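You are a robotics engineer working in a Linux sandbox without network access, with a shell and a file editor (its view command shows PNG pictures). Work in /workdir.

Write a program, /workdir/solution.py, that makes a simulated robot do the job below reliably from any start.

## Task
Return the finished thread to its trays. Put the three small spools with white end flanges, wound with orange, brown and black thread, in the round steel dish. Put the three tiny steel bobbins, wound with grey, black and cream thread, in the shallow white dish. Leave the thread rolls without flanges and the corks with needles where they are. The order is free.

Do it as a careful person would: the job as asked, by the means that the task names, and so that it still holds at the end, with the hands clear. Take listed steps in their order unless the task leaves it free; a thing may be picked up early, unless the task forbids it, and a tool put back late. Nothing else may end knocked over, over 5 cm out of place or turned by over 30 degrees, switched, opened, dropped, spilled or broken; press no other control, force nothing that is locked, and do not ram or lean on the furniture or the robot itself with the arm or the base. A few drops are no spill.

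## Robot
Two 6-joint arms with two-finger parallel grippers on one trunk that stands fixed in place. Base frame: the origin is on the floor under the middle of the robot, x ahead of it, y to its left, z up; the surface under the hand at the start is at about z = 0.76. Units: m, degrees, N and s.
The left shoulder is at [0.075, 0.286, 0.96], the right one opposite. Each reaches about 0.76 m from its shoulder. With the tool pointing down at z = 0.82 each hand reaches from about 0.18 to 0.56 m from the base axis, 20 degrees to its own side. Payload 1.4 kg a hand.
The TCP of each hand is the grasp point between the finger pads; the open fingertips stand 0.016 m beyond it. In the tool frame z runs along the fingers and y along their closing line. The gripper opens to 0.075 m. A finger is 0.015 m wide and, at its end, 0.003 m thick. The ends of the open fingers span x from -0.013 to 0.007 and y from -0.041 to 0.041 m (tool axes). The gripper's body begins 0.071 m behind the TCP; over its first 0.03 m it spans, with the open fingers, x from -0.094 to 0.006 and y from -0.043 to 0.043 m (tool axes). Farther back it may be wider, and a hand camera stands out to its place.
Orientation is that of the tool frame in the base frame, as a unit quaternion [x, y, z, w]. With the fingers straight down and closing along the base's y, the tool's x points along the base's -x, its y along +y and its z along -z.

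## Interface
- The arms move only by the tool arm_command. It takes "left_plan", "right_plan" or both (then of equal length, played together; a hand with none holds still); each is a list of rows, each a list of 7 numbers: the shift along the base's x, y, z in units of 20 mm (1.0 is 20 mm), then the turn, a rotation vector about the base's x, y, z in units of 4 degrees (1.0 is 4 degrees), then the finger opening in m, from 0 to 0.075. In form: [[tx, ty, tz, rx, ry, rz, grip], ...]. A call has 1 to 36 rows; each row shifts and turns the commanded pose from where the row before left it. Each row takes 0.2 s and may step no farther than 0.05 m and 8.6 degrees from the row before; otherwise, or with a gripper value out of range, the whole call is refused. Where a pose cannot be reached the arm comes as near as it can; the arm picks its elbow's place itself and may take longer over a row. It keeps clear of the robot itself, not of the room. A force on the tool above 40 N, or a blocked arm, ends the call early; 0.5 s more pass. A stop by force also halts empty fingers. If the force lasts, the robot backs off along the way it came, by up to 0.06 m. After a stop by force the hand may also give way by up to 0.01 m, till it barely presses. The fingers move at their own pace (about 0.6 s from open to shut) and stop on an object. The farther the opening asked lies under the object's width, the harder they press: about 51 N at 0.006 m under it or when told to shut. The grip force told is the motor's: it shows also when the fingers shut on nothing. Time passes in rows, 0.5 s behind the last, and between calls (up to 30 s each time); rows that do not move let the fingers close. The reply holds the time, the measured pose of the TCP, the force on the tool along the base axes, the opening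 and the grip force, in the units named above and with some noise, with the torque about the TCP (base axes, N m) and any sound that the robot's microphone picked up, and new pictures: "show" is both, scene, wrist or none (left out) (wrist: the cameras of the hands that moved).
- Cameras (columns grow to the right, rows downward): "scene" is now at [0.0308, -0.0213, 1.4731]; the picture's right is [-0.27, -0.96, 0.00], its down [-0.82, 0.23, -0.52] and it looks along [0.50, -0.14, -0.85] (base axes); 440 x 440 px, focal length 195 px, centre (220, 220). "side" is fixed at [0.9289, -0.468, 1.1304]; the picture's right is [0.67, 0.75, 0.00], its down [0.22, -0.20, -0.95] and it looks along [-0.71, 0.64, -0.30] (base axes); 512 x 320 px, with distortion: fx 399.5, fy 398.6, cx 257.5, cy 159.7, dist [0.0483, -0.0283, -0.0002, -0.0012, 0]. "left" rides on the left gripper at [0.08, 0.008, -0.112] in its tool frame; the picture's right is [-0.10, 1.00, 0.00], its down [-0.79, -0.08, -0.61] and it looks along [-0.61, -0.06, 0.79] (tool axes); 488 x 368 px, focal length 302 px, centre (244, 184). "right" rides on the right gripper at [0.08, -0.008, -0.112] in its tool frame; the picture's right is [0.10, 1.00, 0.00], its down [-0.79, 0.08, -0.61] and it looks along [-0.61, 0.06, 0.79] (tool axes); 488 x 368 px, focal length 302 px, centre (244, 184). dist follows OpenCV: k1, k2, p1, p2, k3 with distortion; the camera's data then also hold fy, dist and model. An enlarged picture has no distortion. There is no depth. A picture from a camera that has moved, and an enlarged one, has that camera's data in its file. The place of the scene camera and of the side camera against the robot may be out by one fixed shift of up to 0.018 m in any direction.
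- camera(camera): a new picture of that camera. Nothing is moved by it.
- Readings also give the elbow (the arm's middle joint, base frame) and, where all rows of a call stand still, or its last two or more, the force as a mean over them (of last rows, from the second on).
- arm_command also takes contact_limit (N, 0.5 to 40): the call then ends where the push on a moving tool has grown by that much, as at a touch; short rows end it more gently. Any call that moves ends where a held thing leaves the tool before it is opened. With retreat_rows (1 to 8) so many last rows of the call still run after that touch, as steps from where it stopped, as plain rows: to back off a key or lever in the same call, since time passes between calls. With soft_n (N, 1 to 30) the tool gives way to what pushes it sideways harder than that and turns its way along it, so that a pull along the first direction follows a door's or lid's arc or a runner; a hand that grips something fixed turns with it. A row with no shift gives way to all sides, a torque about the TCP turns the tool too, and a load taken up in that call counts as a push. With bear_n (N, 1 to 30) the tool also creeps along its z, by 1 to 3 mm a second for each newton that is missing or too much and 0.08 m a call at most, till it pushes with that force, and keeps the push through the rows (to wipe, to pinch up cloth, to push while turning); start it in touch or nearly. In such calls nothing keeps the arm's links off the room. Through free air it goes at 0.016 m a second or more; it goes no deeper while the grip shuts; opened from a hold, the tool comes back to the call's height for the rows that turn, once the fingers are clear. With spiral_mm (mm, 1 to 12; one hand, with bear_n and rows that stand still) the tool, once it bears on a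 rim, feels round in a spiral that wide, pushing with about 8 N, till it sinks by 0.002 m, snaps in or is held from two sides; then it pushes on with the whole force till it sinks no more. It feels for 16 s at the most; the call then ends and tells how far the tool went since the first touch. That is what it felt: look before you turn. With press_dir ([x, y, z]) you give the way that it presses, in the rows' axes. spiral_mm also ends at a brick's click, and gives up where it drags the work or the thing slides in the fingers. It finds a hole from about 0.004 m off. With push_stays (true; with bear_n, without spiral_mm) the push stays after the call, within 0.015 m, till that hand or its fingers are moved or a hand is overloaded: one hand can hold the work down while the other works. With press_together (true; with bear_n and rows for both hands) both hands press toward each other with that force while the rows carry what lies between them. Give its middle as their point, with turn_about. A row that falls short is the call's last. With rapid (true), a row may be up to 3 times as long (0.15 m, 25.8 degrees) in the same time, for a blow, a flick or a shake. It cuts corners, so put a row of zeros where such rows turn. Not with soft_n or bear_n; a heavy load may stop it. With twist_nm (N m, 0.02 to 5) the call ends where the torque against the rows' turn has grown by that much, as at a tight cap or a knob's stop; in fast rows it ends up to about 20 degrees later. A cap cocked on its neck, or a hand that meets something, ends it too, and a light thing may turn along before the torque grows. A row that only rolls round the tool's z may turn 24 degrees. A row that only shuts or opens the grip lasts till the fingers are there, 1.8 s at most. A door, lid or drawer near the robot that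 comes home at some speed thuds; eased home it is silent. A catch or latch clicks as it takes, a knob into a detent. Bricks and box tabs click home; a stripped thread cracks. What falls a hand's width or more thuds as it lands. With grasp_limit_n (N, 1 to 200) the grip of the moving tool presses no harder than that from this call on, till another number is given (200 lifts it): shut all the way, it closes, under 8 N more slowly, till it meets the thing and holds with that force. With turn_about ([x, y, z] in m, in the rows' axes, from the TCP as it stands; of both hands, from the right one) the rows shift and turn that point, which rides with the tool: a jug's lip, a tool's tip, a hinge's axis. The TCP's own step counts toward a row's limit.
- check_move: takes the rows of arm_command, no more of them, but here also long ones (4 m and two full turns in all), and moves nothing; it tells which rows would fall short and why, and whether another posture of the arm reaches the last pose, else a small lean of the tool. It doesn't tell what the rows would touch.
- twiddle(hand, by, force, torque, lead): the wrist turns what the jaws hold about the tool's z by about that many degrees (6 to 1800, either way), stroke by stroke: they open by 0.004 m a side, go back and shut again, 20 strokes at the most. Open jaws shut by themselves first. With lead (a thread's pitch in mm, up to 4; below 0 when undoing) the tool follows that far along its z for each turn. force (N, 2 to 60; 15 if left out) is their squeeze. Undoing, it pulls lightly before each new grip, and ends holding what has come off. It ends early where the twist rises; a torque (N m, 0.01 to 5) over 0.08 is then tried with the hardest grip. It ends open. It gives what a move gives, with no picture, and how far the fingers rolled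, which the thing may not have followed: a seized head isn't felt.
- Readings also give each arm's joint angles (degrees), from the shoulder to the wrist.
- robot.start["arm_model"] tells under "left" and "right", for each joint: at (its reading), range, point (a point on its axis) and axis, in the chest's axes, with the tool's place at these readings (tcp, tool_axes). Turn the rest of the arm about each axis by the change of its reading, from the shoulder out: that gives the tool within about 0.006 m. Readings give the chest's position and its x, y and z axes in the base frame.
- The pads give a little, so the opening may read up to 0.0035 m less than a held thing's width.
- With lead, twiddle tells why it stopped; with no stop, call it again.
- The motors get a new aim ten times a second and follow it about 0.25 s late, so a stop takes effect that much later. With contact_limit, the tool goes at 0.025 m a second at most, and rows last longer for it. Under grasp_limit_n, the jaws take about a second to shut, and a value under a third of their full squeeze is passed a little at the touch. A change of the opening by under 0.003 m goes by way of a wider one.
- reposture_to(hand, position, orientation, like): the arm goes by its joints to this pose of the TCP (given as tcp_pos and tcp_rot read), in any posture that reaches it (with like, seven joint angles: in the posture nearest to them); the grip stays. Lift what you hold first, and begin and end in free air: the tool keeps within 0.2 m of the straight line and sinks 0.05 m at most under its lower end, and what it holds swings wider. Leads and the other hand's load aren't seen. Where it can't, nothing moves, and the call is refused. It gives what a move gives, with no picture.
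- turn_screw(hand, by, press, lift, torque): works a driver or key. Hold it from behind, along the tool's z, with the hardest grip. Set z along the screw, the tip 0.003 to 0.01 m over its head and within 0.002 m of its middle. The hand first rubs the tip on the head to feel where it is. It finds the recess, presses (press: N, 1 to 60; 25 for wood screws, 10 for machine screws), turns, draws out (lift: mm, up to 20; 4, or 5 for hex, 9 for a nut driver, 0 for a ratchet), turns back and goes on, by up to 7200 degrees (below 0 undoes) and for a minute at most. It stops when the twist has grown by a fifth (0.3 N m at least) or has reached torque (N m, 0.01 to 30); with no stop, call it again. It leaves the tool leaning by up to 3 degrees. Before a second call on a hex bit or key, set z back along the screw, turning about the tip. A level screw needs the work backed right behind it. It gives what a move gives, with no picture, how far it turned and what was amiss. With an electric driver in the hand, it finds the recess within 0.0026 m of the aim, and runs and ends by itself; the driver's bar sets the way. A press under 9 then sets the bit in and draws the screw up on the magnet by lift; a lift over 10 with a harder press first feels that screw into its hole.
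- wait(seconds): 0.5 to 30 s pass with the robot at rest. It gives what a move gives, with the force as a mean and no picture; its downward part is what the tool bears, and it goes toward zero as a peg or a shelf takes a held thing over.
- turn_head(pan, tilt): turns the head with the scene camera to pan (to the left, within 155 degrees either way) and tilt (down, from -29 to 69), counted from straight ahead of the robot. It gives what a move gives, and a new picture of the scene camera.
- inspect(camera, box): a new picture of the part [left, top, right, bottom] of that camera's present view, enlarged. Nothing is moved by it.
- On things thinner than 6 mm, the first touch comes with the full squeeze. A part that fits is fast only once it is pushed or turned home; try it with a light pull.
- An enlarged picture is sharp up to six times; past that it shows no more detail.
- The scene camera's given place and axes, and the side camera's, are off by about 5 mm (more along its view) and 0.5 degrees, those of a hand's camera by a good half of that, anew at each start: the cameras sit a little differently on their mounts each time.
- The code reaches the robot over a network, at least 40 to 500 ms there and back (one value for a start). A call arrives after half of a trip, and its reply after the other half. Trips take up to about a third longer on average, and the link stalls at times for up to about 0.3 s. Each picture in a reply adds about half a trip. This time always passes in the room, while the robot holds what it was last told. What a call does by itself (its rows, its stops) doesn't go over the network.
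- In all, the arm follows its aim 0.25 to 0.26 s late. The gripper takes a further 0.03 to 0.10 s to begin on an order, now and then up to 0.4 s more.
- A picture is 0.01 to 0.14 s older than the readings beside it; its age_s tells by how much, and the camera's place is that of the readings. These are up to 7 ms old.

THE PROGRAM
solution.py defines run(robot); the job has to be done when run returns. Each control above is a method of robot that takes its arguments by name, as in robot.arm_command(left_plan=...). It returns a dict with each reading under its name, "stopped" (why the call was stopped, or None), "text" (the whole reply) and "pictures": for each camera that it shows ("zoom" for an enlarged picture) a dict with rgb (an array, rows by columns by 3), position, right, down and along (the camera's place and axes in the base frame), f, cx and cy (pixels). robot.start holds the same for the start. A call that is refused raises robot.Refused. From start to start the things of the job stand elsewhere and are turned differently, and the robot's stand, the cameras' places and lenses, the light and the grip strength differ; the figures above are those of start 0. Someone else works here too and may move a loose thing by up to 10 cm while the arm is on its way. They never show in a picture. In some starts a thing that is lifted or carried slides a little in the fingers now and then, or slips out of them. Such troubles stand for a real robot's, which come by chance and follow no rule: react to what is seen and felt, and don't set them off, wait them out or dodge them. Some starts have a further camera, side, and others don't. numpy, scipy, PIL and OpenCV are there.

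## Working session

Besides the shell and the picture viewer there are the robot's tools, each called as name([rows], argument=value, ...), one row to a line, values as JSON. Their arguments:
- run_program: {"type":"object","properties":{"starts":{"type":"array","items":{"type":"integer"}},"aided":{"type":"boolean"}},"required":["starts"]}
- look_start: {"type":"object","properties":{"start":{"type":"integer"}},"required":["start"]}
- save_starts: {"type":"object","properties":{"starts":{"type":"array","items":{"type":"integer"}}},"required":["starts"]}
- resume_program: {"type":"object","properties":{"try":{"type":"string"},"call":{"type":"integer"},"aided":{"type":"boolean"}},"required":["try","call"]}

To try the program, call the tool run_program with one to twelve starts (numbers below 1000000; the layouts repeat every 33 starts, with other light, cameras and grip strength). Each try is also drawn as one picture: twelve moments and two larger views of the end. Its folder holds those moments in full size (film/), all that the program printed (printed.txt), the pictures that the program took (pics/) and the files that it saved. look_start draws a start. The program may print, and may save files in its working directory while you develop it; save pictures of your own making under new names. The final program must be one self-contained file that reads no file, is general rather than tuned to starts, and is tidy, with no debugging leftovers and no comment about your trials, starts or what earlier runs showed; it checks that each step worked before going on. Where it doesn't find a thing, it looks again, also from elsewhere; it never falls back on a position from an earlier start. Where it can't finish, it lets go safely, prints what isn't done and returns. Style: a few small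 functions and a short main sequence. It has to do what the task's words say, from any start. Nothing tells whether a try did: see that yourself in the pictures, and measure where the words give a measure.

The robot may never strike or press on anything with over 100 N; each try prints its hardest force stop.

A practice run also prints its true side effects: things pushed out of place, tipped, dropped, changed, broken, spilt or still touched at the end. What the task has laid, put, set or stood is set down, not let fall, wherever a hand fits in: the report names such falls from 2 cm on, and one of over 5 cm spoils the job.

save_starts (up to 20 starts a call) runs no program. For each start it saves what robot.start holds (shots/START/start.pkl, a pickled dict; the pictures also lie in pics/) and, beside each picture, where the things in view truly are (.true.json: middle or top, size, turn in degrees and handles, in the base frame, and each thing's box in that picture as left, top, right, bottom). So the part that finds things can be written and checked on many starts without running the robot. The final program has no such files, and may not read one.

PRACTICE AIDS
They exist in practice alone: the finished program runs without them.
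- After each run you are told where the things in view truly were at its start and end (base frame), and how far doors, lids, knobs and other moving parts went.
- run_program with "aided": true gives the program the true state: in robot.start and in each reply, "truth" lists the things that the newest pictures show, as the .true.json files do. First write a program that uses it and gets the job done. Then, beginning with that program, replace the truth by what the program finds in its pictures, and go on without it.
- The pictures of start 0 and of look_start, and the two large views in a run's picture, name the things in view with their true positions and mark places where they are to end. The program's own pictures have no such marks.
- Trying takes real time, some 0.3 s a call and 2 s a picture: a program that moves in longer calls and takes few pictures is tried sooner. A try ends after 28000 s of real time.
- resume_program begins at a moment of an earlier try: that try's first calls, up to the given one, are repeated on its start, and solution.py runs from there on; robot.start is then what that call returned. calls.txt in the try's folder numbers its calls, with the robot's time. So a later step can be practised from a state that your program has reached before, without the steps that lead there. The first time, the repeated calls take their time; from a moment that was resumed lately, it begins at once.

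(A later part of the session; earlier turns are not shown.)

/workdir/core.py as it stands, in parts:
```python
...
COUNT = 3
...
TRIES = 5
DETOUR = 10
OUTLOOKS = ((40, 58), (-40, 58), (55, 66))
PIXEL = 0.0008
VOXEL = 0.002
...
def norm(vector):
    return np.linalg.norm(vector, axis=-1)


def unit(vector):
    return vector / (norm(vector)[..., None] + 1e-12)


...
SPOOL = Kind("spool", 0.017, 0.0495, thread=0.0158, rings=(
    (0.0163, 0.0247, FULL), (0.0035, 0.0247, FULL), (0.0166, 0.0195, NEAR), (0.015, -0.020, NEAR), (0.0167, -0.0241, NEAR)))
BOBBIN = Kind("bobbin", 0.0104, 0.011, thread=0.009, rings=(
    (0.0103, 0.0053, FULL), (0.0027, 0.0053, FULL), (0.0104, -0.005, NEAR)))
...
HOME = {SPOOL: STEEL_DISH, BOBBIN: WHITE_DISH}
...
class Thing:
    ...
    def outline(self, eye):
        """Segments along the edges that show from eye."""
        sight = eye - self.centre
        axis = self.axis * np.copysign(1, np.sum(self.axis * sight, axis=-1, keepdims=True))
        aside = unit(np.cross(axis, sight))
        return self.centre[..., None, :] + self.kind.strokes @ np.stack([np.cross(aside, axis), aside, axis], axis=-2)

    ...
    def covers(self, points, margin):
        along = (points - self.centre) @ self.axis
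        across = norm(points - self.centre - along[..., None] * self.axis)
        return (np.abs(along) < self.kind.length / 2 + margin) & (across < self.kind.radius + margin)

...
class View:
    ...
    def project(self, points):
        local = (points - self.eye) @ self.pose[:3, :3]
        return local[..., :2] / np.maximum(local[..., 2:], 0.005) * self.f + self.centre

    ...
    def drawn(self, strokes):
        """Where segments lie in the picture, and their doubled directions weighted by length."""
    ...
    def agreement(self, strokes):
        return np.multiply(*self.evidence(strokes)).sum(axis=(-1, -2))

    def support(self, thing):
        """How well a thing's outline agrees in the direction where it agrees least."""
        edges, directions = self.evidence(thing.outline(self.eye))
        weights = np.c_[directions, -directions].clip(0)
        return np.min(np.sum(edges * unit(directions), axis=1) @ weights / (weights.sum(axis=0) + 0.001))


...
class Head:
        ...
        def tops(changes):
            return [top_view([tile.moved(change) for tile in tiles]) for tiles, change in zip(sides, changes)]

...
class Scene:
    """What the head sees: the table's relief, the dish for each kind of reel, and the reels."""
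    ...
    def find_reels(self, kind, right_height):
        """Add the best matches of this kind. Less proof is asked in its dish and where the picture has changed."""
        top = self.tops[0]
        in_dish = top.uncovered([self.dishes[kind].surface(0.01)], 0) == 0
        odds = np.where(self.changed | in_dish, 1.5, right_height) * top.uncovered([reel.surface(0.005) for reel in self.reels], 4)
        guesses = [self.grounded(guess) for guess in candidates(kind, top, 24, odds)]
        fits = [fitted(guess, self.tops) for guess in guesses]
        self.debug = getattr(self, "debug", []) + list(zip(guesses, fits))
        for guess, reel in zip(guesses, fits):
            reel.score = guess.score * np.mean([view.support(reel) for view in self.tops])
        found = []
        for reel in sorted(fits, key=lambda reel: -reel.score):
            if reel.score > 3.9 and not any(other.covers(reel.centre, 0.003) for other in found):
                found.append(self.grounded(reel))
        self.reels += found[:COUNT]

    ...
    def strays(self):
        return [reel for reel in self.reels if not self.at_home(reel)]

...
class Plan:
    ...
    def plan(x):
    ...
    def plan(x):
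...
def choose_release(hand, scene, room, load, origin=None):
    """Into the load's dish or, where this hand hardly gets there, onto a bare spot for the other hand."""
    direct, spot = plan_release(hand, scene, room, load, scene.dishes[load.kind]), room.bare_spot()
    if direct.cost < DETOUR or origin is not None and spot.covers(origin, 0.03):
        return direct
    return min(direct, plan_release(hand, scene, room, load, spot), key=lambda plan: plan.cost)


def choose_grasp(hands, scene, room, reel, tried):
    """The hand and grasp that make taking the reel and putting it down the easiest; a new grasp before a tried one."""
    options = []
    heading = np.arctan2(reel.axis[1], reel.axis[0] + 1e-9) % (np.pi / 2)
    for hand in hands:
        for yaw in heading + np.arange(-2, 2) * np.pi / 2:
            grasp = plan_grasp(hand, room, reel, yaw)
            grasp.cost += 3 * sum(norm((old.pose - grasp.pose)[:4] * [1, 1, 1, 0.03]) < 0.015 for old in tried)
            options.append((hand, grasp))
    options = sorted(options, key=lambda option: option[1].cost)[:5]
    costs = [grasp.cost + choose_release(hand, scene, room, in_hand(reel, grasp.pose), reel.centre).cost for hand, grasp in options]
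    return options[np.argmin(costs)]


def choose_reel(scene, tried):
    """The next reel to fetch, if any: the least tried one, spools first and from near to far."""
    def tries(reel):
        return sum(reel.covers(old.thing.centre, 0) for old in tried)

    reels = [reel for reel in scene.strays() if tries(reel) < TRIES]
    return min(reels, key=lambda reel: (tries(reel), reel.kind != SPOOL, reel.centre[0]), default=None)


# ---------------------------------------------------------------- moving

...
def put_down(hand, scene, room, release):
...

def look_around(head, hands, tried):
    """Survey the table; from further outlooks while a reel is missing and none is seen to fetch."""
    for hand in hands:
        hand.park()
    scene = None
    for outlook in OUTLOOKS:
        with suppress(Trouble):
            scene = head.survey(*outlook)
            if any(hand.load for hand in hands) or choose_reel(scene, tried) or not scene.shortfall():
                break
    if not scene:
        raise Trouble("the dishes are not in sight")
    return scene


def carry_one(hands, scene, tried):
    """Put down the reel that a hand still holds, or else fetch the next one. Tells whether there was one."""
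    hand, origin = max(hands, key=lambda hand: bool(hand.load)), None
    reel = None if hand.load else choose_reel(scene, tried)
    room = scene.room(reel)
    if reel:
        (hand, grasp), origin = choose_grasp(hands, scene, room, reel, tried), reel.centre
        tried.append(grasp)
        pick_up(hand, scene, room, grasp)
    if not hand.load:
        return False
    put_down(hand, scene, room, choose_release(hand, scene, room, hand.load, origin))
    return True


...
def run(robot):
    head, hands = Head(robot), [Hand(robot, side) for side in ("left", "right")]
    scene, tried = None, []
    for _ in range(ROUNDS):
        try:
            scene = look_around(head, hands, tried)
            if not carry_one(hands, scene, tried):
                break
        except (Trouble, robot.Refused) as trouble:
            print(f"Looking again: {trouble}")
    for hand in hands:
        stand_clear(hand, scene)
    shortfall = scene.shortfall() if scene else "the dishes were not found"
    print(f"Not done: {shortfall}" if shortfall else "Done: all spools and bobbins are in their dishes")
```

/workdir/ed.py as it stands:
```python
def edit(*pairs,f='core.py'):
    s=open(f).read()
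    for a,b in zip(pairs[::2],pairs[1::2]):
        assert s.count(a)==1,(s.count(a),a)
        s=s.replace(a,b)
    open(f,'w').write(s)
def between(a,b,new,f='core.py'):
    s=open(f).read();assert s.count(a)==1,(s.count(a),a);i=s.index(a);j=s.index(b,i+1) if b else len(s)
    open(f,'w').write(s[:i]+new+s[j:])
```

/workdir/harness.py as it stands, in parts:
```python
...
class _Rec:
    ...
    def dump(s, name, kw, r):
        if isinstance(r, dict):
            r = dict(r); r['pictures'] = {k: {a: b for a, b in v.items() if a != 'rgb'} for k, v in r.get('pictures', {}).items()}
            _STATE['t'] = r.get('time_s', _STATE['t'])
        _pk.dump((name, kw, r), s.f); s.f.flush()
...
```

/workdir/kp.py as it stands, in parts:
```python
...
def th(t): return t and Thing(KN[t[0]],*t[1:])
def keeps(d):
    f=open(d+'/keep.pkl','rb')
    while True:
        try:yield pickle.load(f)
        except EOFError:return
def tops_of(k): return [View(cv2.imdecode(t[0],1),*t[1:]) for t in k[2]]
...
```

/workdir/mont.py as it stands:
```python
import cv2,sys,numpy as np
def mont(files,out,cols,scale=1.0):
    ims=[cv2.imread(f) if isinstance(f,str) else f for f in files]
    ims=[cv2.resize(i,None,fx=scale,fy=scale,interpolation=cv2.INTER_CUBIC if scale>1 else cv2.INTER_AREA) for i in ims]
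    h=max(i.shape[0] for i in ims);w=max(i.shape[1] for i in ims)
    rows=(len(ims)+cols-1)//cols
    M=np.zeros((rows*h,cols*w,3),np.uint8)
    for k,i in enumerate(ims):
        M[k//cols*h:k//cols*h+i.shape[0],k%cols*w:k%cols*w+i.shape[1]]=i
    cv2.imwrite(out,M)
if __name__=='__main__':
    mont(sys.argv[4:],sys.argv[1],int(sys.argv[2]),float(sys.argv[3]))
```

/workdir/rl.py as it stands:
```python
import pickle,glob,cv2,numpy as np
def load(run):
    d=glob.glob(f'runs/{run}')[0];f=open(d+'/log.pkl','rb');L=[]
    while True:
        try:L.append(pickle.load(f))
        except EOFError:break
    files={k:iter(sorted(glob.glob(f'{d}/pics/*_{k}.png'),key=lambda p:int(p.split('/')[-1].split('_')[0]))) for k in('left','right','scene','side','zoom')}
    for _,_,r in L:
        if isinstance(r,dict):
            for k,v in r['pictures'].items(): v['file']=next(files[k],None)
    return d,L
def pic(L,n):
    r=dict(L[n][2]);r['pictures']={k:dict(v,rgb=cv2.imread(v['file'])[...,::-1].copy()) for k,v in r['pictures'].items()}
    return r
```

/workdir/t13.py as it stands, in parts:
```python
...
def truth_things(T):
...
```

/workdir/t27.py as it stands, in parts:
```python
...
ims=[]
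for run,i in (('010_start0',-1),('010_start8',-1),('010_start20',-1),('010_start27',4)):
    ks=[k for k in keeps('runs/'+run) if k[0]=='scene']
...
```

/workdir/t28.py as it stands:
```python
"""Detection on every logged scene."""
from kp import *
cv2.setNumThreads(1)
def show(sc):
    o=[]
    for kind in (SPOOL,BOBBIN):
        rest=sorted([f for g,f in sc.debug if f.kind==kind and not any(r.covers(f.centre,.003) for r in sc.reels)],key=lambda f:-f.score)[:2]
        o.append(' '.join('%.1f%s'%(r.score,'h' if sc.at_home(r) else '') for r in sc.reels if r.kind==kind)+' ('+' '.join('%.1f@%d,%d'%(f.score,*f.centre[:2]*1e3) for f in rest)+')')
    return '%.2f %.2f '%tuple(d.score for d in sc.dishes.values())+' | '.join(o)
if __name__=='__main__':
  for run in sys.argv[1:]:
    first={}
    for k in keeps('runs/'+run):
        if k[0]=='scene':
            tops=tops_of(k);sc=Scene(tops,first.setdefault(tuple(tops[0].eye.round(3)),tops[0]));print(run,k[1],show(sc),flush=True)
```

```bash
cd /workdir && cat > t29.py <<'E'
from kp import *
ims=[]
for run,n in (('010_start8',137),('010_start27',285),('010_start20',297),('010_start8',283)):
    ks=[k for k in keeps('runs/'+run) if k[0]=='scene']
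    sc=Scene(tops_of([k for k in ks if k[1]==n][0]),tops_of(ks[0])[0]);top=sc.tops[0]
    row=[];row2=[]
    for g,f in sorted([x for x in sc.debug if x[0].kind==BOBBIN],key=lambda x:-x[1].score)[:5]:
        c=top.project(f.centre).astype(int).clip(30,[919,709])
        crop=cv2.resize(top.rgb[c[1]-30:c[1]+30,c[0]-30:c[0]+30,::-1],None,fx=3,fy=3,interpolation=cv2.INTER_CUBIC)
        c2=crop.copy()
        for p in top.drawn(f.outline(top.eye))[0]: cv2.circle(c2,tuple(int(x) for x in (p-c+30)*3),1,(0,0,255),-1)
        cv2.putText(c2,'%.1f a%.2f s%.2f'%(g.score,np.mean([t.agreement(f.outline(t.eye)) for t in sc.tops]),f.score/g.score),(2,172),0,.5,(0,255,255),1)
        ims+=[crop,c2]
mont(ims,'v/a.png',10)
E
python t29.py
```

```text
(no output)
```

View /workdir/v/a.png

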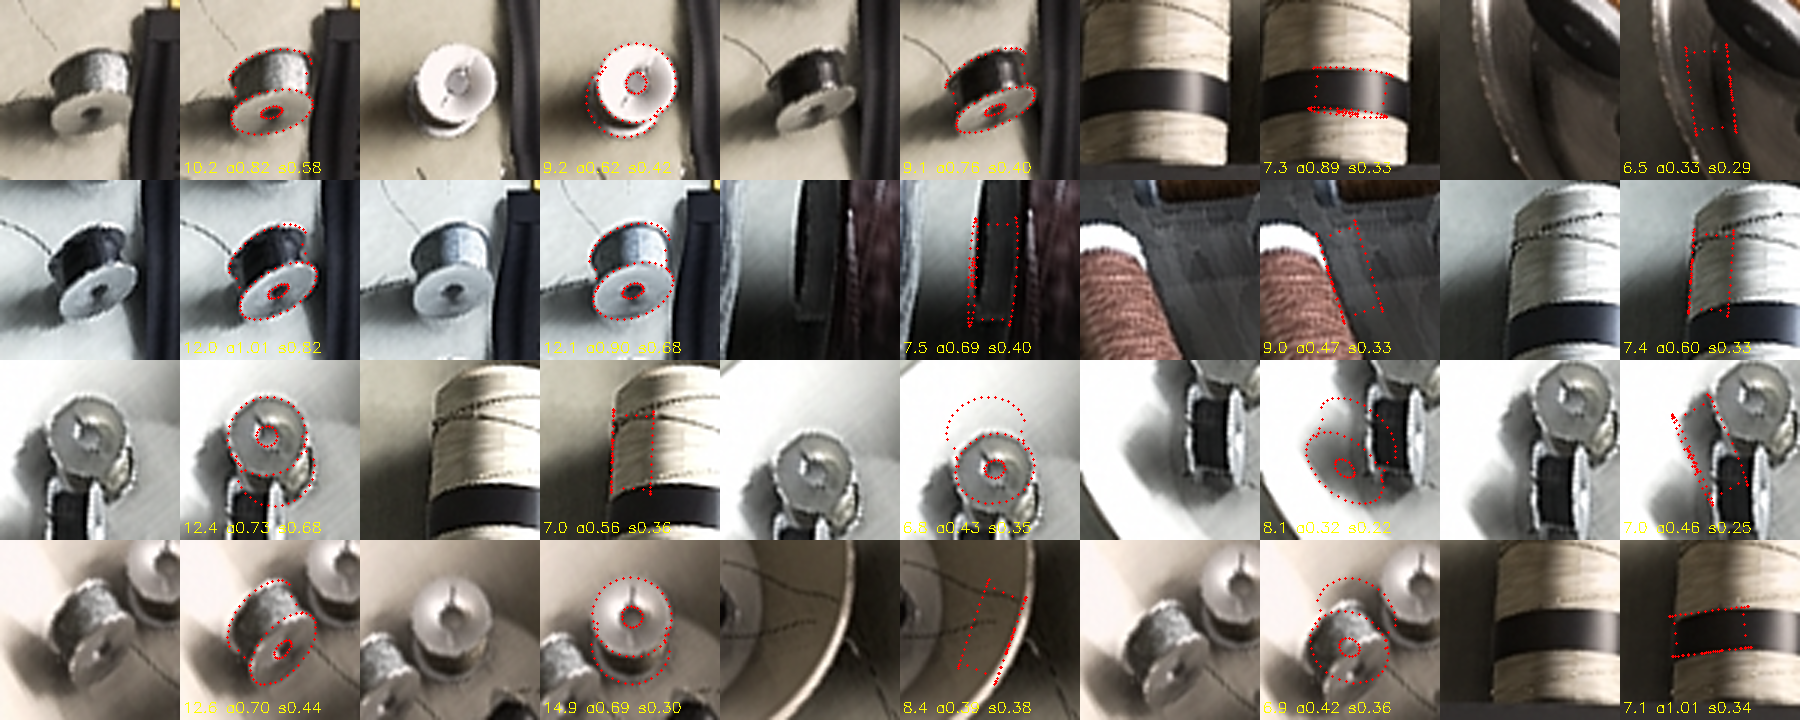

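```bash
cd /workdir && cat > t30.py <<'E'
from kp import *
from t13 import truth_things
cv2.setNumThreads(1)
out=[]
def feats(tag,tops,true):
    sc=Scene(tops,tops[0])
    for g,f in sc.debug:
        if any(d.covers(f.centre,.005) for d in sc.dishes.values()):continue
        t=min([t for t in true if t.kind==f.kind],key=lambda t:norm(t.centre-f.centre));d=norm(t.centre-f.centre)
        lab=1 if d<.004 and abs(t.axis@f.axis)>.9 else 0 if not t.covers(f.centre,.004) else -1
        out.append((tag,f.kind.name,lab,g.score,np.mean([v.agreement(f.outline(v.eye)) for v in tops]),f.score/g.score,abs(f.axis@unit(tops[0].eye-f.centre)),*f.centre[:2]))
if sys.argv[1]=='a':
  for s in (8,14,15,19,20,23,27,30):
    tops,T=pickle.load(open(f'v/gt{s}.pkl','rb'));feats(s,[View(*t) for t in tops],truth_things(T))
for run in (('010_start0',),('010_start8','010_start20','010_start27'))[sys.argv[1]=='b']:
    ks=[k for k in keeps('runs/'+run) if k[0]=='scene']
    for k in ks[:5]: feats(run[9:]+':%d'%k[1],tops_of(k),[th(t) for t in ks[0][3]])
pickle.dump(out,open(f'v/f{sys.argv[1]}.pkl','wb'))
E
export OMP_NUM_THREADS=1; (python t30.py a & python t30.py b; wait); cat > t31.py <<'E'
import pickle,numpy as np
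o=pickle.load(open('v/fa.pkl','rb'))+pickle.load(open('v/fb.pkl','rb'))
np.set_printoptions(precision=2,suppress=True,linewidth=200)
for k in ('spool','bobbin'):
    A=np.array([x[2:] for x in o if x[1]==k]);l,c,a,s,f=A.T[:5]
    print(k,(l==1).sum(),(l==0).sum())
    for n,v in dict(c=c,a=a,s=s,cs=c*s,ccs=c*c*s/10,c_s=c*(s+.5),c_s1=c*(s+1),csf=c*(s+.5)*(.8+.4*f.clip(0,.5)),c4=(c-4)*s).items():
        T,F=np.sort(v[l==1])[:5],np.sort(v[l==0])[::-1][:5];print('  ',n,T,F,round(T[0]/F[0],2))
E
python t31.py
```

```text
spool 58 246
   c [6.34 6.64 6.92 7.44 8.83] [7.83 7.82 7.61 7.58 7.55] 0.81
   a [0.56 0.58 0.61 0.63 0.63] [0.49 0.48 0.47 0.47 0.46] 1.15
   s [0.41 0.47 0.48 0.49 0.49] [0.38 0.35 0.35 0.35 0.34] 1.08
   cs [3.04 4.07 4.37 4.66 5.14] [2.51 2.25 2.24 2.22 2.2 ] 1.21
   ccs [2.26 2.58 2.9  3.23 5.07] [1.76 1.7  1.66 1.51 1.47] 1.29
   c_s [ 6.76  7.24  7.69  8.12 10.15] [6.16 6.09 5.81 5.73 5.71] 1.1
   c_s1 [10.41 10.48 11.01 11.58 14.57] [10.07 10.    9.54  9.47  9.4 ] 1.03
   csf [ 6.26  7.24  7.69  8.12 10.15] [6.   5.94 5.59 5.58 5.57] 1.04
   c4 [1.41 1.5  1.74 1.97 3.14] [1.1  1.06 0.99 0.92 0.91] 1.28
bobbin 83 366
   c [8.64 8.68 8.75 8.78 8.81] [8.41 8.35 8.33 8.26 8.24] 1.03
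   a [0.62 0.62 0.63 0.64 0.66] [1.05 1.05 1.05 1.04 1.03] 0.58
   s [0.37 0.4  0.41 0.42 0.43] [0.5  0.47 0.45 0.44 0.43] 0.75
   cs [3.56 3.66 3.86 3.96 4.09] [3.27 3.16 3.14 3.11 2.91] 1.09
   ccs [3.33 3.42 3.55 3.78 3.8 ] [2.4  2.27 2.27 2.1  2.04] 1.39
   c_s [8.21 8.36 8.46 8.72 8.73] [6.97 6.75 6.74 6.59 6.47] 1.18
   c_s1 [12.76 13.04 13.05 13.15 13.51] [10.83 10.49 10.34 10.29 10.27] 1.18
   csf [7.84 7.99 8.35 8.46 8.48] [5.95 5.87 5.86 5.67 5.62] 1.32
   c4 [2.05 2.08 2.18 2.3  2.36] [1.5  1.4  1.39 1.31 1.27] 1.37
```

```bash
cd /workdir && python - <<'E'
from ed import *
edit('''            reel.score = guess.score * np.mean([view.support(reel) for view in self.tops])
''','''            end_in_sight = min(abs(reel.axis @ unit(top.eye - reel.centre)), 0.5)
            reel.score = guess.score * (0.5 + np.mean([view.support(reel) for view in self.tops])) * (0.8 + 0.4 * end_in_sight)
''','if reel.score > 3.9 and','if reel.score > LIKELY and','DETOUR = 10\n','DETOUR = 10\nLIKELY, CERTAIN = 6.7, 9.5\n')
between('def choose_reel(','# ---------------------------------------------------------------- moving','''def choose_reel(scene, history):
    """The next reel to fetch, if any: the least tried one, spools first and from near to far."""
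    def tries(reel):
        return sum(reel.covers(plan.thing.centre, 0) for plan in history)

    def credible(reel):
        delivered = sum(plan.thing.kind == HOME[reel.kind] for plan in history)
        better = sum(other.kind == reel.kind and other.score > reel.score for other in scene.strays())
        return delivered + better < COUNT or reel.score > CERTAIN

    reels = [reel for reel in scene.strays() if credible(reel) and tries(reel) < TRIES]
    return min(reels, key=lambda reel: (tries(reel), reel.kind != SPOOL, reel.centre[0]), default=None)


''')
s=open('core.py').read()
s=s.replace('reel, tried)','reel, history)').replace('for old in tried','for old in history').replace('hands, tried)','hands, history)').replace('scene, tried)','scene, history)').replace('tried.append','history.append').replace('scene, tried = None','scene, history = None')
open('core.py','w').write(s)
edit('''    put_down(hand, scene, room, choose_release(hand, scene, room, hand.load, origin))
''','''    release = choose_release(hand, scene, room, hand.load, origin)
    put_down(hand, scene, room, release)
    history.append(release)
''')
E
grep -n tried core.py; cat core.py harness.py > solution.py; python -c "import solution"; export OMP_NUM_THREADS=1; (python t28.py 010_start8 > v/o1.txt & python t28.py 010_start20 > v/o2.txt; wait); cat v/o1.txt v/o2.txt
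```

```text
667:    """The hand and grasp that make taking the reel and putting it down the easiest; a new grasp before a tried one."""
681:    """The next reel to fetch, if any: the least tried one, spools first and from near to far."""
010_start8 22 0.69 0.82 22.6 13.1 12.1 (5.1@215,-111 4.9@217,-58) | 10.6 9.3 8.7 (4.9@208,-43 4.8@490,107)
010_start8 61 0.64 0.83 22.0 15.7h 14.0 (4.9@342,141 4.6@354,108) | 11.4 10.2 8.5 (4.9@489,107 4.5@207,-57)
010_start8 99 0.65 0.82 17.8h 13.6h 13.2 (5.2@390,-43 4.8@303,61) | 10.9 9.5 8.3 (4.9@490,107 4.6@221,-40)
010_start8 137 0.69 0.80 18.3h 15.1h 13.3h (4.4@343,141 4.3@356,89) | 11.0 8.5 7.8 (5.1@208,-57 4.8@490,107)
010_start8 176 0.68 0.77 17.6h 14.3h 13.1h (4.5@260,-58 4.0@343,141) | 14.0h 10.8 8.0 (6.2@510,78 5.3@497,1)
010_start8 201 0.68 0.78 18.2h 14.6h 13.1h (5.1@343,141 5.0@679,309) | 11.9h 11.0 8.2 (5.7@510,78 5.2@208,-57)
010_start8 242 0.70 0.72 18.6h 13.9h 13.1h (5.0@343,140 4.5@498,30) | 15.5h 12.7h 8.9 (5.3@490,106 4.9@490,75)
010_start8 283 0.66 0.73 18.2h 14.4h 13.0h (4.9@342,141 4.6@416,90) | 11.9h 11.8h (6.0@487,46 6.0@482,15)
010_start20 22 0.61 0.82 21.1 12.7 11.9 (5.5@265,-18 4.5@373,48) | 16.7 13.6 10.7 (4.8@538,205 4.7@240,-23)
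010_start20 60 0.61 0.82 20.3 12.1 10.8h (5.1@265,-18 4.4@664,-168) | 17.3 13.0 10.1 (4.8@555,110 4.7@537,204)
010_start20 92 0.66 0.82 10.5h 10.2 (5.7@438,52 4.3@664,-20) | 16.9 12.5 10.2 (4.8@635,25 4.7@537,204)
010_start20 117 0.62 0.81 10.8 10.5h (5.9@438,52 5.3@265,-18) | 17.2 12.7 11.1 (4.8@537,204 4.6@257,51)
010_start20 144 0.56 0.81 20.1h 11.6 10.6h (5.9@438,52 5.7@454,133) | 16.7 14.4 10.7 (5.0@240,-23 5.0@448,106)
010_start20 181 0.65 0.81 18.6h 10.7h 10.5h (5.0@454,134 4.6@431,251) | 16.0 13.7 12.7 (4.7@537,204 4.6@635,25)
010_start20 220 0.61 0.73 18.0h 10.7h 10.4h (5.1@453,134 4.9@430,250) | 19.1h 13.3 10.2 (7.0@550,183 5.1@531,179)
010_start20 261 0.69 0.73 18.7h 11.2h 10.7h (5.3@453,134 4.7@431,250) | 12.9h 12.1 8.3h (5.8@535,186 5.6@554,150)
010_start20 297 0.66 0.71 18.4h 11.4h 10.3h (5.0@430,250 4.8@453,134) | 14.6h (5.9@536,186 4.9@535,205)
010_start20 324 0.69 0.69 18.3h 10.5h 9.1h (4.9@430,252 4.8@454,133) | 13.7h 10.7h 9.9h (5.1@576,124 5.1@536,186)
```

run_program(starts=[27,2,3,4,5,6,7,9,10,11,12,13], aided=true)

```text
start 27: the program ran to its end; ended at 1175 s after 623 calls; force stops 0; side effects: none; picture: runs/011_start27/film.png
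truly, at the start (base frame, m): thread spool middle [0.382, -0.003, 0.777], turned -96.0 degrees; bobbin dish middle [0.455, 0.13, 0.781], turned -90.0 degrees; thread spool middle [0.526, 0.002, 0.777], turned -94.0 degrees; thread spool middle [0.461, -0.003, 0.777], turned -96.0 degrees; bobbin middle [0.527, -0.106, 0.77], turned -86.0 degrees; button dish middle [0.59, 0.11, 0.772], turned -90.0 degrees; bobbin middle [0.491, -0.104, 0.77], turned -75.0 degrees; bobbin middle [0.451, -0.062, 0.766], turned -109.0 degrees; printed needle cork middle [0.295, -0.111, 0.775], turned 64.0 degrees; linen thread roll middle [0.302, -0.062, 0.777], turned -102.0 degrees; sewing needle middle [0.341, -0.102, 0.785], turned 57.0 degrees; sewing needle middle [0.346, -0.111, 0.787], turned 56.0 degrees; sewing needle middle [0.344, -0.116, 0.781], turned 56.0 degrees; sewing needle middle [0.339, -0.121, 0.779], turned 57.0 degrees; sewing needle middle [0.345, -0.108, 0.78], turned 56.0 degrees; zip pull middle [0.255, -0.14, 0.765], turned to -0.0 degrees (shut 0.0, open 165.0)
truly, at the end (base frame, m): thread spool middle [0.434, 0.105, 0.791], turned -130.0 degrees; bobbin dish middle [0.455, 0.13, 0.781], turned -90.0 degrees; thread spool middle [0.497, 0.134, 0.791], turned 175.0 degrees; thread spool middle [0.439, 0.165, 0.791], turned 96.0 degrees; bobbin middle [0.466, -0.029, 0.77], turned 106.0 degrees; button dish middle [0.588, 0.112, 0.772], turned -91.0 degrees; bobbin middle [0.579, 0.129, 0.778], turned -102.0 degrees; bobbin middle [0.579, 0.099, 0.774], turned -40.0 degrees; zip pull middle [0.323, -0.341, 0.765], turned to -0.0 degrees (shut 0.0, open 165.0); zip slider middle [0.312, -0.341, 0.762], slid to -0.0 (shut 0.0, open 0.312); zip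 tape middle [0.309, -0.342, 0.762], turned to 0.0 degrees (shut 0.0, open 100.0); bag lining middle [0.384, 0.416, 0.775], its own corners [[0.277, 0.535, 0.774], [0.282, 0.303, 0.774], [0.475, 0.302, 0.776], [0.47, 0.535, 0.776]], 100% lying open; zip tape middle [0.369, -0.344, 0.761], turned to 0.0 degrees (shut 0.0, open 100.0); zip tape middle [0.354, -0.311, 0.763], turned to -0.1 degrees (shut 0.0, open 100.0); felt-covered pressing board middle [0.38, 0.42, 0.767], turned -90.0 degrees; zip tape middle [0.286, -0.309, 0.764], turned to 0.0 degrees (shut 0.0, open 100.0)
truly, parts that move: zip pull turns from 0 (shut) to 165 (open) degrees: -0 at the start, -0 to -0 on the way, -0 at the end; zip slider slides from 0 (shut) to 312 (open) mm: -0 at the start, -0 to -0 on the way, -0 at the end; zip tape turns from 0 (shut) to 100 (open) degrees: 0 at the start, 0 to 0 on the way, 0 at the end; zip tape turns from 0 (shut) to 100 (open) degrees: 0 at the start, 0 to 0 on the way, 0 at the end; zip tape turns from 0 (shut) to 100 (open) degrees: -0 at the start, -0.1 to -0 on the way, -0.1 at the end; zip tape turns from 0 (shut) to 100 (open) degrees: 0 at the start, 0 to 0 on the way, 0 at the end; zip tape turns from 0 (shut) to 100 (open) degrees: 0 at the start, 0 to 0 on the way, 0 at the end; zip tape turns from 0 (shut) to 100 (open) degrees: -0 at the start, -0 to -0 on the way, -0 at the end
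Looking again: the white dish is not where it was
Looking again: the white dish is not where it was
Looking again: the white dish is not where it was
Looking again: the white dish is not where it was
Looking again: the white dish is not where it was
Looking again: the white dish is not where it was
Looking again: the white dish is not where it was
Looking again: the white dish is not where it was
Looking again: the white dish is not where it was
Looking again: the white dish is not where it was
Looking again: the white dish is not where it was
Looking again: the white dish is not where it was
Looking again: the white dish is not where it was
Looking again: the white dish is not where it was
Looking again: the white dish is not where it was
Looking again: the white dish is not where it was
Looking again: the white dish is not where it was
Done: all spools and bobbins are in their dishes

start 2: the program ran to its end; ended at 702 s after 298 calls; force stops 0; side effects: none; picture: runs/011_start2/film.png
truly, at the start (base frame, m): thread spool middle [0.282, -0.053, 0.777], turned -96.0 degrees; bobbin dish middle [0.355, 0.08, 0.781], turned -90.0 degrees; thread spool middle [0.426, -0.048, 0.777], turned -94.0 degrees; thread spool middle [0.361, -0.053, 0.777], turned -96.0 degrees; bobbin middle [0.427, -0.156, 0.77], turned -86.0 degrees; button dish middle [0.49, 0.06, 0.772], turned -90.0 degrees; bobbin middle [0.391, -0.154, 0.77], turned -75.0 degrees; bobbin middle [0.309, -0.156, 0.766], turned -48.0 degrees; sewing needle middle [0.246, -0.161, 0.787], turned 56.0 degrees; sewing needle middle [0.307, -0.104, 0.785], turned 43.0 degrees; sewing needle middle [0.241, -0.152, 0.785], turned 57.0 degrees; sewing needle middle [0.308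, -0.098, 0.785], turned 43.0 degrees; sewing needle middle [0.244, -0.166, 0.781], turned 56.0 degrees; sewing needle middle [0.245, -0.158, 0.78], turned 56.0 degrees; sewing needle middle [0.239, -0.171, 0.779], turned 57.0 degrees; sewing needle middle [0.244, -0.148, 0.777], turned 57.0 degrees
truly, at the end (base frame, m): thread spool middle [0.323, 0.064, 0.791], turned 25.0 degrees; bobbin dish middle [0.355, 0.08, 0.781], turned -90.0 degrees; thread spool middle [0.357, 0.12, 0.791], turned -92.0 degrees; thread spool middle [0.377, 0.065, 0.791], turned 97.0 degrees; bobbin middle [0.51, 0.055, 0.775], turned -37.0 degrees; button dish middle [0.489, 0.068, 0.772], turned -93.0 degrees; bobbin middle [0.476, 0.049, 0.779], turned 114.0 degrees; bobbin middle [0.486, 0.092, 0.774], turned -53.0 degrees; bag lining middle [0.284, 0.366, 0.775], its own corners [[0.177, 0.485, 0.774], [0.182, 0.253, 0.774], [0.375, 0.252, 0.776], [0.37, 0.485, 0.776]], 100% lying open; felt-covered pressing board middle [0.28, 0.37, 0.767], turned -90.0 degrees; fine metal zip middle [0.317, -0.361, 0.764], turned -90.0 degrees; zip tape middle [0.312, -0.343, 0.762], turned to -0.0 degrees (shut 0.0, open 100.0); zip pull middle [0.378, -0.369, 0.768], turned to -0.0 degrees (shut 0.0, open 165.0); long two-way metal zip middle [0.352, -0.332, 0.761], turned -90.0 degrees; zip tape middle [0.378, -0.371, 0.765], turned to -0.1 degrees (shut 0.0, open 100.0); zip tape middle [0.314, -0.314, 0.762], turned to 0.0 degrees (shut 0.0, open 100.0)
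truly, parts that move: zip pull turns from 0 (shut) to 165 (open) degrees: -0 at the start, -0 to -0 on the way, -0 at the end; zip tape turns from 0 (shut) to 100 (open) degrees: -0 at the start, -0 to -0 on the way, -0 at the end; zip tape turns from 0 (shut) to 100 (open) degrees: -0 at the start, -0 to -0 on the way, -0 at the end; zip tape turns from 0 (shut) to 100 (open) degrees: -0.1 at the start, -0.1 to -0.1 on the way, -0.1 at the end; zip tape turns from 0 (shut) to 100 (open) degrees: 0 at the start, 0 to 0 on the way, 0 at the end; zip tape turns from 0 (shut) to 100 (open) degrees: -0.5 at the start, -0.5 to -0.3 on the way, -0.4 at the end; zip tape turns from 0 (shut) to 100 (open) degrees: -0.3 at the start, -0.3 to -0.3 on the way, -0.3 at the end; zip tape turns from 0 (shut) to 100 (open) degrees: 0.6 at the start, 0.6 to 0.6 on the way, 0.6 at the end
Done: all spools and bobbins are in their dishes

start 3: the program ran to its end; ended at 445 s after 220 calls; force stops 0; side effects: none; picture: runs/011_start3/film.png
truly, at the start (base frame, m): thread spool middle [0.282, 0.047, 0.777], turned -96.0 degrees; bobbin dish middle [0.355, 0.18, 0.781], turned -90.0 degrees; thread spool middle [0.426, 0.052, 0.777], turned -94.0 degrees; thread spool middle [0.361, 0.047, 0.777], turned -96.0 degrees; bobbin middle [0.427, -0.056, 0.77], turned -86.0 degrees; button dish middle [0.49, 0.16, 0.772], turned -90.0 degrees; bobbin middle [0.391, -0.054, 0.77], turned -75.0 degrees; bobbin middle [0.317, -0.036, 0.766], turned 160.0 degrees; sewing needle middle [0.246, -0.061, 0.787], turned 56.0 degrees; sewing needle middle [0.242, -0.052, 0.785], turned 57.0 degrees; sewing needle middle [0.244, -0.066, 0.781], turned 56.0 degrees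; sewing needle middle [0.245, -0.058, 0.78], turned 56.0 degrees; sewing needle middle [0.239, -0.071, 0.779], turned 57.0 degrees; sewing needle middle [0.244, -0.048, 0.777], turned 57.0 degrees; sewing needle middle [0.239, -0.062, 0.774], turned 57.0 degrees; sewing needle middle [0.243, -0.053, 0.772], turned 57.0 degrees
truly, at the end (base frame, m): thread spool middle [0.327, 0.159, 0.791], turned -142.0 degrees; bobbin dish middle [0.355, 0.18, 0.781], turned -90.0 degrees; thread spool middle [0.35, 0.205, 0.791], turned -81.0 degrees; thread spool middle [0.381, 0.161, 0.791], turned -120.0 degrees; bobbin middle [0.509, 0.172, 0.778], turned 4.0 degrees; button dish middle [0.49, 0.16, 0.772], turned -90.0 degrees; bobbin middle [0.478, 0.177, 0.779], turned -64.0 degrees; bobbin middle [0.317, -0.036, 0.766], turned 160.0 degrees; zip tape middle [0.329, -0.302, 0.762], turned to -0.0 degrees (shut 0.0, open 100.0); two-way coil zip middle [0.387, -0.31, 0.764], turned -90.0 degrees; zip tape middle [0.269, -0.294, 0.761], turned to 0.0 degrees (shut 0.0, open 100.0); stiff leather panel middle [0.37, -0.465, 0.761], turned -92.0 degrees; bag lining middle [0.284, 0.466, 0.775], its own corners [[0.177, 0.585, 0.774], [0.182, 0.353, 0.774], [0.375, 0.352, 0.776], [0.37, 0.585, 0.776]], 100% lying open; zip pull middle [0.378, -0.269, 0.768], turned to -0.0 degrees (shut 0.0, open 165.0); fine metal zip middle [0.317, -0.261, 0.764], turned -90.0 degrees; zip tape middle [0.378, -0.271, 0.765], turned to -0.1 degrees (shut 0.0, open 100.0)
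truly, parts that move: zip tape turns from 0 (shut) to 100 (open) degrees: -0 at the start, -0 to -0 on the way, -0 at the end; zip tape turns from 0 (shut) to 100 (open) degrees: 0 at the start, 0 to 0 on the way, 0 at the end; zip pull turns from 0 (shut) to 165 (open) degrees: -0 at the start, -0 to -0 on the way, -0 at the end; zip tape turns from 0 (shut) to 100 (open) degrees: -0 at the start, -0 to -0 on the way, -0 at the end; zip tape turns from 0 (shut) to 100 (open) degrees: -0.1 at the start, -0.1 to -0.1 on the way, -0.1 at the end; zip slider slides from 0 (shut) to 176 (open) mm: 0 at the start, 0 to 0 on the way, 0 at the end; zip tape turns from 0 (shut) to 100 (open) degrees: 0.8 at the start, 0.8 to 0.8 on the way, 0.8 at the end; zip tape turns from 0 (shut) to 100 (open) degrees: -0.2 at the start, -0.2 to -0.2 on the way, -0.2 at the end
Done: all spools and bobbins are in their dishes

start 4: the program ran to its end; ended at 652 s after 263 calls; force stops 0; side effects: none; picture: runs/011_start4/film.png
truly, at the start (base frame, m): thread spool middle [0.332, -0.053, 0.777], turned -96.0 degrees; bobbin dish middle [0.405, 0.08, 0.781], turned -90.0 degrees; thread spool middle [0.476, -0.048, 0.777], turned -94.0 degrees; thread spool middle [0.411, -0.053, 0.777], turned -96.0 degrees; bobbin middle [0.477, -0.156, 0.77], turned -86.0 degrees; button dish middle [0.547, 0.071, 0.772], turned -90.0 degrees; bobbin middle [0.441, -0.154, 0.77], turned -75.0 degrees; bobbin middle [0.406, -0.097, 0.766], turned -100.0 degrees; sewing needle middle [0.296, -0.161, 0.787], turned 56.0 degrees; sewing needle middle [0.291, -0.152, 0.785], turned 57.0 degrees; sewing needle middle [0.294, -0.166, 0.781], turned 56.0 degrees; sewing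 needle middle [0.295, -0.158, 0.78], turned 56.0 degrees; sewing needle middle [0.289, -0.171, 0.779], turned 57.0 degrees; sewing needle middle [0.294, -0.148, 0.777], turned 57.0 degrees; sewing needle middle [0.357, -0.104, 0.785], turned 43.0 degrees; sewing needle middle [0.293, -0.153, 0.772], turned 57.0 degrees
truly, at the end (base frame, m): thread spool middle [0.44, 0.101, 0.791], turned -148.0 degrees; bobbin dish middle [0.405, 0.08, 0.781], turned -90.0 degrees; thread spool middle [0.402, 0.04, 0.791], turned -103.0 degrees; thread spool middle [0.385, 0.107, 0.791], turned 152.0 degrees; bobbin middle [0.548, 0.097, 0.778], turned 165.0 degrees; button dish middle [0.547, 0.071, 0.772], turned -90.0 degrees; bobbin middle [0.526, 0.059, 0.774], turned -140.0 degrees; bobbin middle [0.559, 0.053, 0.774], turned -152.0 degrees; bag lining middle [0.334, 0.366, 0.775], its own corners [[0.227, 0.485, 0.774], [0.232, 0.253, 0.774], [0.425, 0.252, 0.776], [0.42, 0.485, 0.776]], 100% lying open; felt-covered pressing board middle [0.33, 0.37, 0.767], turned -90.0 degrees; zip tape middle [0.304, -0.361, 0.763], turned to -0.0 degrees (shut 0.0, open 100.0); zip tape middle [0.301, -0.339, 0.762], turned to 0.0 degrees (shut 0.0, open 100.0); fine metal zip middle [0.367, -0.361, 0.764], turned -90.0 degrees; zip tape middle [0.319, -0.394, 0.761], turned to 0.0 degrees (shut 0.0, open 100.0); zip tape middle [0.362, -0.343, 0.762], turned to -0.0 degrees (shut 0.0, open 100.0); zip tape middle [0.346, -0.328, 0.761], turned to -0.0 degrees (shut 0.0, open 100.0)
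truly, parts that move: zip tape turns from 0 (shut) to 100 (open) degrees: -0 at the start, -0 to -0 on the way, -0 at the end; zip tape turns from 0 (shut) to 100 (open) degrees: 0 at the start, 0 to 0 on the way, 0 at the end; zip tape turns from 0 (shut) to 100 (open) degrees: 0 at the start, 0 to 0 on the way, 0 at the end; zip tape turns from 0 (shut) to 100 (open) degrees: -0 at the start, -0 to -0 on the way, -0 at the end; zip tape turns from 0 (shut) to 100 (open) degrees: -0 at the start, -0 to -0 on the way, -0 at the end; zip tape turns from 0 (shut) to 100 (open) degrees: -0 at the start, -0 to -0 on the way, -0 at the end; zip tape turns from 0 (shut) to 100 (open) degrees: -0.5 at the start, -0.5 to -0.5 on the way, -0.5 at the end; zip tape turns from 0 (shut) to 100 (open) degrees: 0 at the start, 0 to 0 on the way, 0 at the end
Done: all spools and bobbins are in their dishes

start 5: the program ran to its end; ended at 605 s after 263 calls; force stops 0; side effects: none; picture: runs/011_start5/film.png
truly, at the start (base frame, m): thread spool middle [0.382, -0.003, 0.777], turned -96.0 degrees; bobbin dish middle [0.455, 0.13, 0.781], turned -90.0 degrees; thread spool middle [0.526, 0.002, 0.777], turned -94.0 degrees; thread spool middle [0.461, -0.003, 0.777], turned -96.0 degrees; bobbin middle [0.527, -0.106, 0.77], turned -86.0 degrees; button dish middle [0.59, 0.11, 0.772], turned -90.0 degrees; bobbin middle [0.491, -0.104, 0.77], turned -75.0 degrees; bobbin middle [0.432, -0.082, 0.766], turned -139.0 degrees; sewing needle middle [0.346, -0.111, 0.787], turned 56.0 degrees; sewing needle middle [0.341, -0.102, 0.785], turned 57.0 degrees; sewing needle middle [0.344, -0.116, 0.781], turned 56.0 degrees; sewing needle middle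 [0.339, -0.121, 0.779], turned 57.0 degrees; sewing needle middle [0.345, -0.108, 0.78], turned 56.0 degrees; printed needle cork middle [0.295, -0.111, 0.775], turned 64.0 degrees; sewing needle middle [0.344, -0.098, 0.777], turned 57.0 degrees; sewing needle middle [0.339, -0.112, 0.774], turned 57.0 degrees
truly, at the end (base frame, m): thread spool middle [0.482, 0.141, 0.791], turned -153.0 degrees; bobbin dish middle [0.455, 0.13, 0.781], turned -90.0 degrees; thread spool middle [0.42, 0.147, 0.791], turned 127.0 degrees; thread spool middle [0.451, 0.099, 0.791], turned -54.0 degrees; bobbin middle [0.61, 0.106, 0.779], turned 150.0 degrees; button dish middle [0.59, 0.11, 0.772], turned -90.0 degrees; bobbin middle [0.576, 0.111, 0.779], turned 118.0 degrees; bobbin middle [0.589, 0.126, 0.774], turned -133.0 degrees; zip pull middle [0.323, -0.341, 0.765], turned to -0.0 degrees (shut 0.0, open 165.0); zip tape middle [0.369, -0.344, 0.761], turned to 0.0 degrees (shut 0.0, open 100.0); zip slider middle [0.312, -0.341, 0.762], slid to -0.0 (shut 0.0, open 0.312); zip tape middle [0.309, -0.342, 0.762], turned to 0.0 degrees (shut 0.0, open 100.0); zip tape middle [0.354, -0.311, 0.763], turned to -0.0 degrees (shut 0.0, open 100.0); bag lining middle [0.384, 0.416, 0.775], its own corners [[0.277, 0.535, 0.774], [0.282, 0.303, 0.774], [0.475, 0.302, 0.776], [0.47, 0.535, 0.776]], 100% lying open; felt-covered pressing board middle [0.38, 0.42, 0.767], turned -90.0 degrees; zip tape middle [0.286, -0.309, 0.764], turned to 0.0 degrees (shut 0.0, open 100.0)
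truly, parts that move: zip pull turns from 0 (shut) to 165 (open) degrees: -0 at the start, -0 to -0 on the way, -0 at the end; zip slider slides from 0 (shut) to 312 (open) mm: -0 at the start, -0 to -0 on the way, -0 at the end; zip tape turns from 0 (shut) to 100 (open) degrees: 0 at the start, 0 to 0 on the way, 0 at the end; zip tape turns from 0 (shut) to 100 (open) degrees: 0 at the start, 0 to 0 on the way, 0 at the end; zip tape turns from 0 (shut) to 100 (open) degrees: -0 at the start, -0 to -0 on the way, -0 at the end; zip tape turns from 0 (shut) to 100 (open) degrees: 0 at the start, 0 to 0 on the way, 0 at the end; zip tape turns from 0 (shut) to 100 (open) degrees: 0 at the start, -0.5 to 0 on the way, -0.5 at the end; zip tape turns from 0 (shut) to 100 (open) degrees: 0 at the start, 0 to 0 on the way, 0 at the end
Done: all spools and bobbins are in their dishes

start 6: the program ran to its end; ended at 555 s after 262 calls; force stops 0; side effects: none; picture: runs/011_start6/film.png
truly, at the start (base frame, m): thread spool middle [0.282, 0.047, 0.777], turned -96.0 degrees; bobbin dish middle [0.355, 0.18, 0.781], turned -90.0 degrees; thread spool middle [0.426, 0.052, 0.777], turned -94.0 degrees; thread spool middle [0.361, 0.047, 0.777], turned -96.0 degrees; bobbin middle [0.427, -0.056, 0.77], turned -86.0 degrees; button dish middle [0.49, 0.16, 0.772], turned -90.0 degrees; bobbin middle [0.391, -0.054, 0.77], turned -75.0 degrees; bobbin middle [0.36, -0.008, 0.766], turned -54.0 degrees; sewing needle middle [0.246, -0.061, 0.787], turned 56.0 degrees; zip tape middle [0.295, -0.127, 0.762], turned to 0.6 degrees (shut 0.0, open 100.0); zip tape middle [0.302, -0.147, 0.761], turned to -0.0 degrees (shut 0.0, open 100.0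); zip pull middle [0.362, -0.112, 0.766], turned to -0.0 degrees (shut 0.0, open 165.0); zip tape middle [0.351, -0.13, 0.762], turned to -0.7 degrees (shut 0.0, open 100.0); zip tape middle [0.32, -0.089, 0.762], turned to -0.5 degrees (shut 0.0, open 100.0); open-end jacket zip middle [0.29, -0.179, 0.763], turned -90.0 degrees; sewing needle middle [0.245, -0.058, 0.78], turned 56.0 degrees
truly, at the end (base frame, m): thread spool middle [0.33, 0.194, 0.791], turned -29.0 degrees; bobbin dish middle [0.355, 0.18, 0.781], turned -90.0 degrees; thread spool middle [0.384, 0.196, 0.791], turned 122.0 degrees; thread spool middle [0.36, 0.148, 0.791], turned -132.0 degrees; bobbin middle [0.474, 0.166, 0.778], turned -29.0 degrees; button dish middle [0.49, 0.16, 0.772], turned -90.0 degrees; bobbin middle [0.505, 0.159, 0.779], turned -130.0 degrees; bobbin middle [0.491, 0.141, 0.774], turned -100.0 degrees; zip tape middle [0.329, -0.302, 0.762], turned to -0.0 degrees (shut 0.0, open 100.0); two-way coil zip middle [0.387, -0.31, 0.764], turned -90.0 degrees; bag lining middle [0.284, 0.466, 0.775], its own corners [[0.177, 0.585, 0.774], [0.182, 0.353, 0.774], [0.375, 0.352, 0.776], [0.37, 0.585, 0.776]], 100% lying open; zip tape middle [0.269, -0.294, 0.761], turned to 0.0 degrees (shut 0.0, open 100.0); fine metal zip middle [0.317, -0.261, 0.764], turned -90.0 degrees; stiff leather panel middle [0.37, -0.465, 0.761], turned -92.0 degrees; felt-covered pressing board middle [0.28, 0.47, 0.767], turned -90.0 degrees; zip pull middle [0.378, -0.269, 0.768], turned to -0.0 degrees (shut 0.0, open 165.0)
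truly, parts that move: zip tape turns from 0 (shut) to 100 (open) degrees: 0.6 at the start, 0.6 to 0.6 on the way, 0.6 at the end; zip tape turns from 0 (shut) to 100 (open) degrees: -0 at the start, -0 to -0 on the way, -0 at the end; zip pull turns from 0 (shut) to 165 (open) degrees: -0 at the start, -0 to -0 on the way, -0 at the end; zip tape turns from 0 (shut) to 100 (open) degrees: -0.7 at the start, -0.7 to -0.7 on the way, -0.7 at the end; zip tape turns from 0 (shut) to 100 (open) degrees: -0.5 at the start, -0.5 to -0.5 on the way, -0.5 at the end; zip tape turns from 0 (shut) to 100 (open) degrees: -0 at the start, -0 to -0 on the way, -0 at the end; zip tape turns from 0 (shut) to 100 (open) degrees: 0 at the start, 0 to 0 on the way, 0 at the end; zip tape turns from 0 (shut) to 100 (open) degrees: -0.1 at the start, -0.1 to -0.1 on the way, -0.1 at the end
Done: all spools and bobbins are in their dishes

start 7: the program did not end by itself; ended at 268 s after 144 calls; force stops 0; side effects: none; picture: runs/011_start7/film.png
truly, at the start (base frame, m): thread spool middle [0.332, -0.053, 0.777], turned -96.0 degrees; bobbin dish middle [0.405, 0.08, 0.781], turned -90.0 degrees; thread spool middle [0.476, -0.048, 0.777], turned -94.0 degrees; thread spool middle [0.411, -0.053, 0.777], turned -96.0 degrees; bobbin middle [0.477, -0.156, 0.77], turned -86.0 degrees; button dish middle [0.54, 0.06, 0.772], turned -90.0 degrees; bobbin middle [0.441, -0.154, 0.77], turned -75.0 degrees; bobbin middle [0.378, -0.148, 0.766], turned 92.0 degrees; sewing needle middle [0.296, -0.161, 0.787], turned 56.0 degrees; sewing needle middle [0.294, -0.166, 0.781], turned 56.0 degrees; sewing needle middle [0.291, -0.152, 0.785], turned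 57.0 degrees; sewing needle middle [0.289, -0.171, 0.779], turned 57.0 degrees; sewing needle middle [0.295, -0.158, 0.78], turned 56.0 degrees; sewing needle middle [0.289, -0.162, 0.774], turned 57.0 degrees; sewing needle middle [0.294, -0.148, 0.777], turned 57.0 degrees; zip tape middle [0.345, -0.227, 0.762], turned to 0.6 degrees (shut 0.0, open 100.0)
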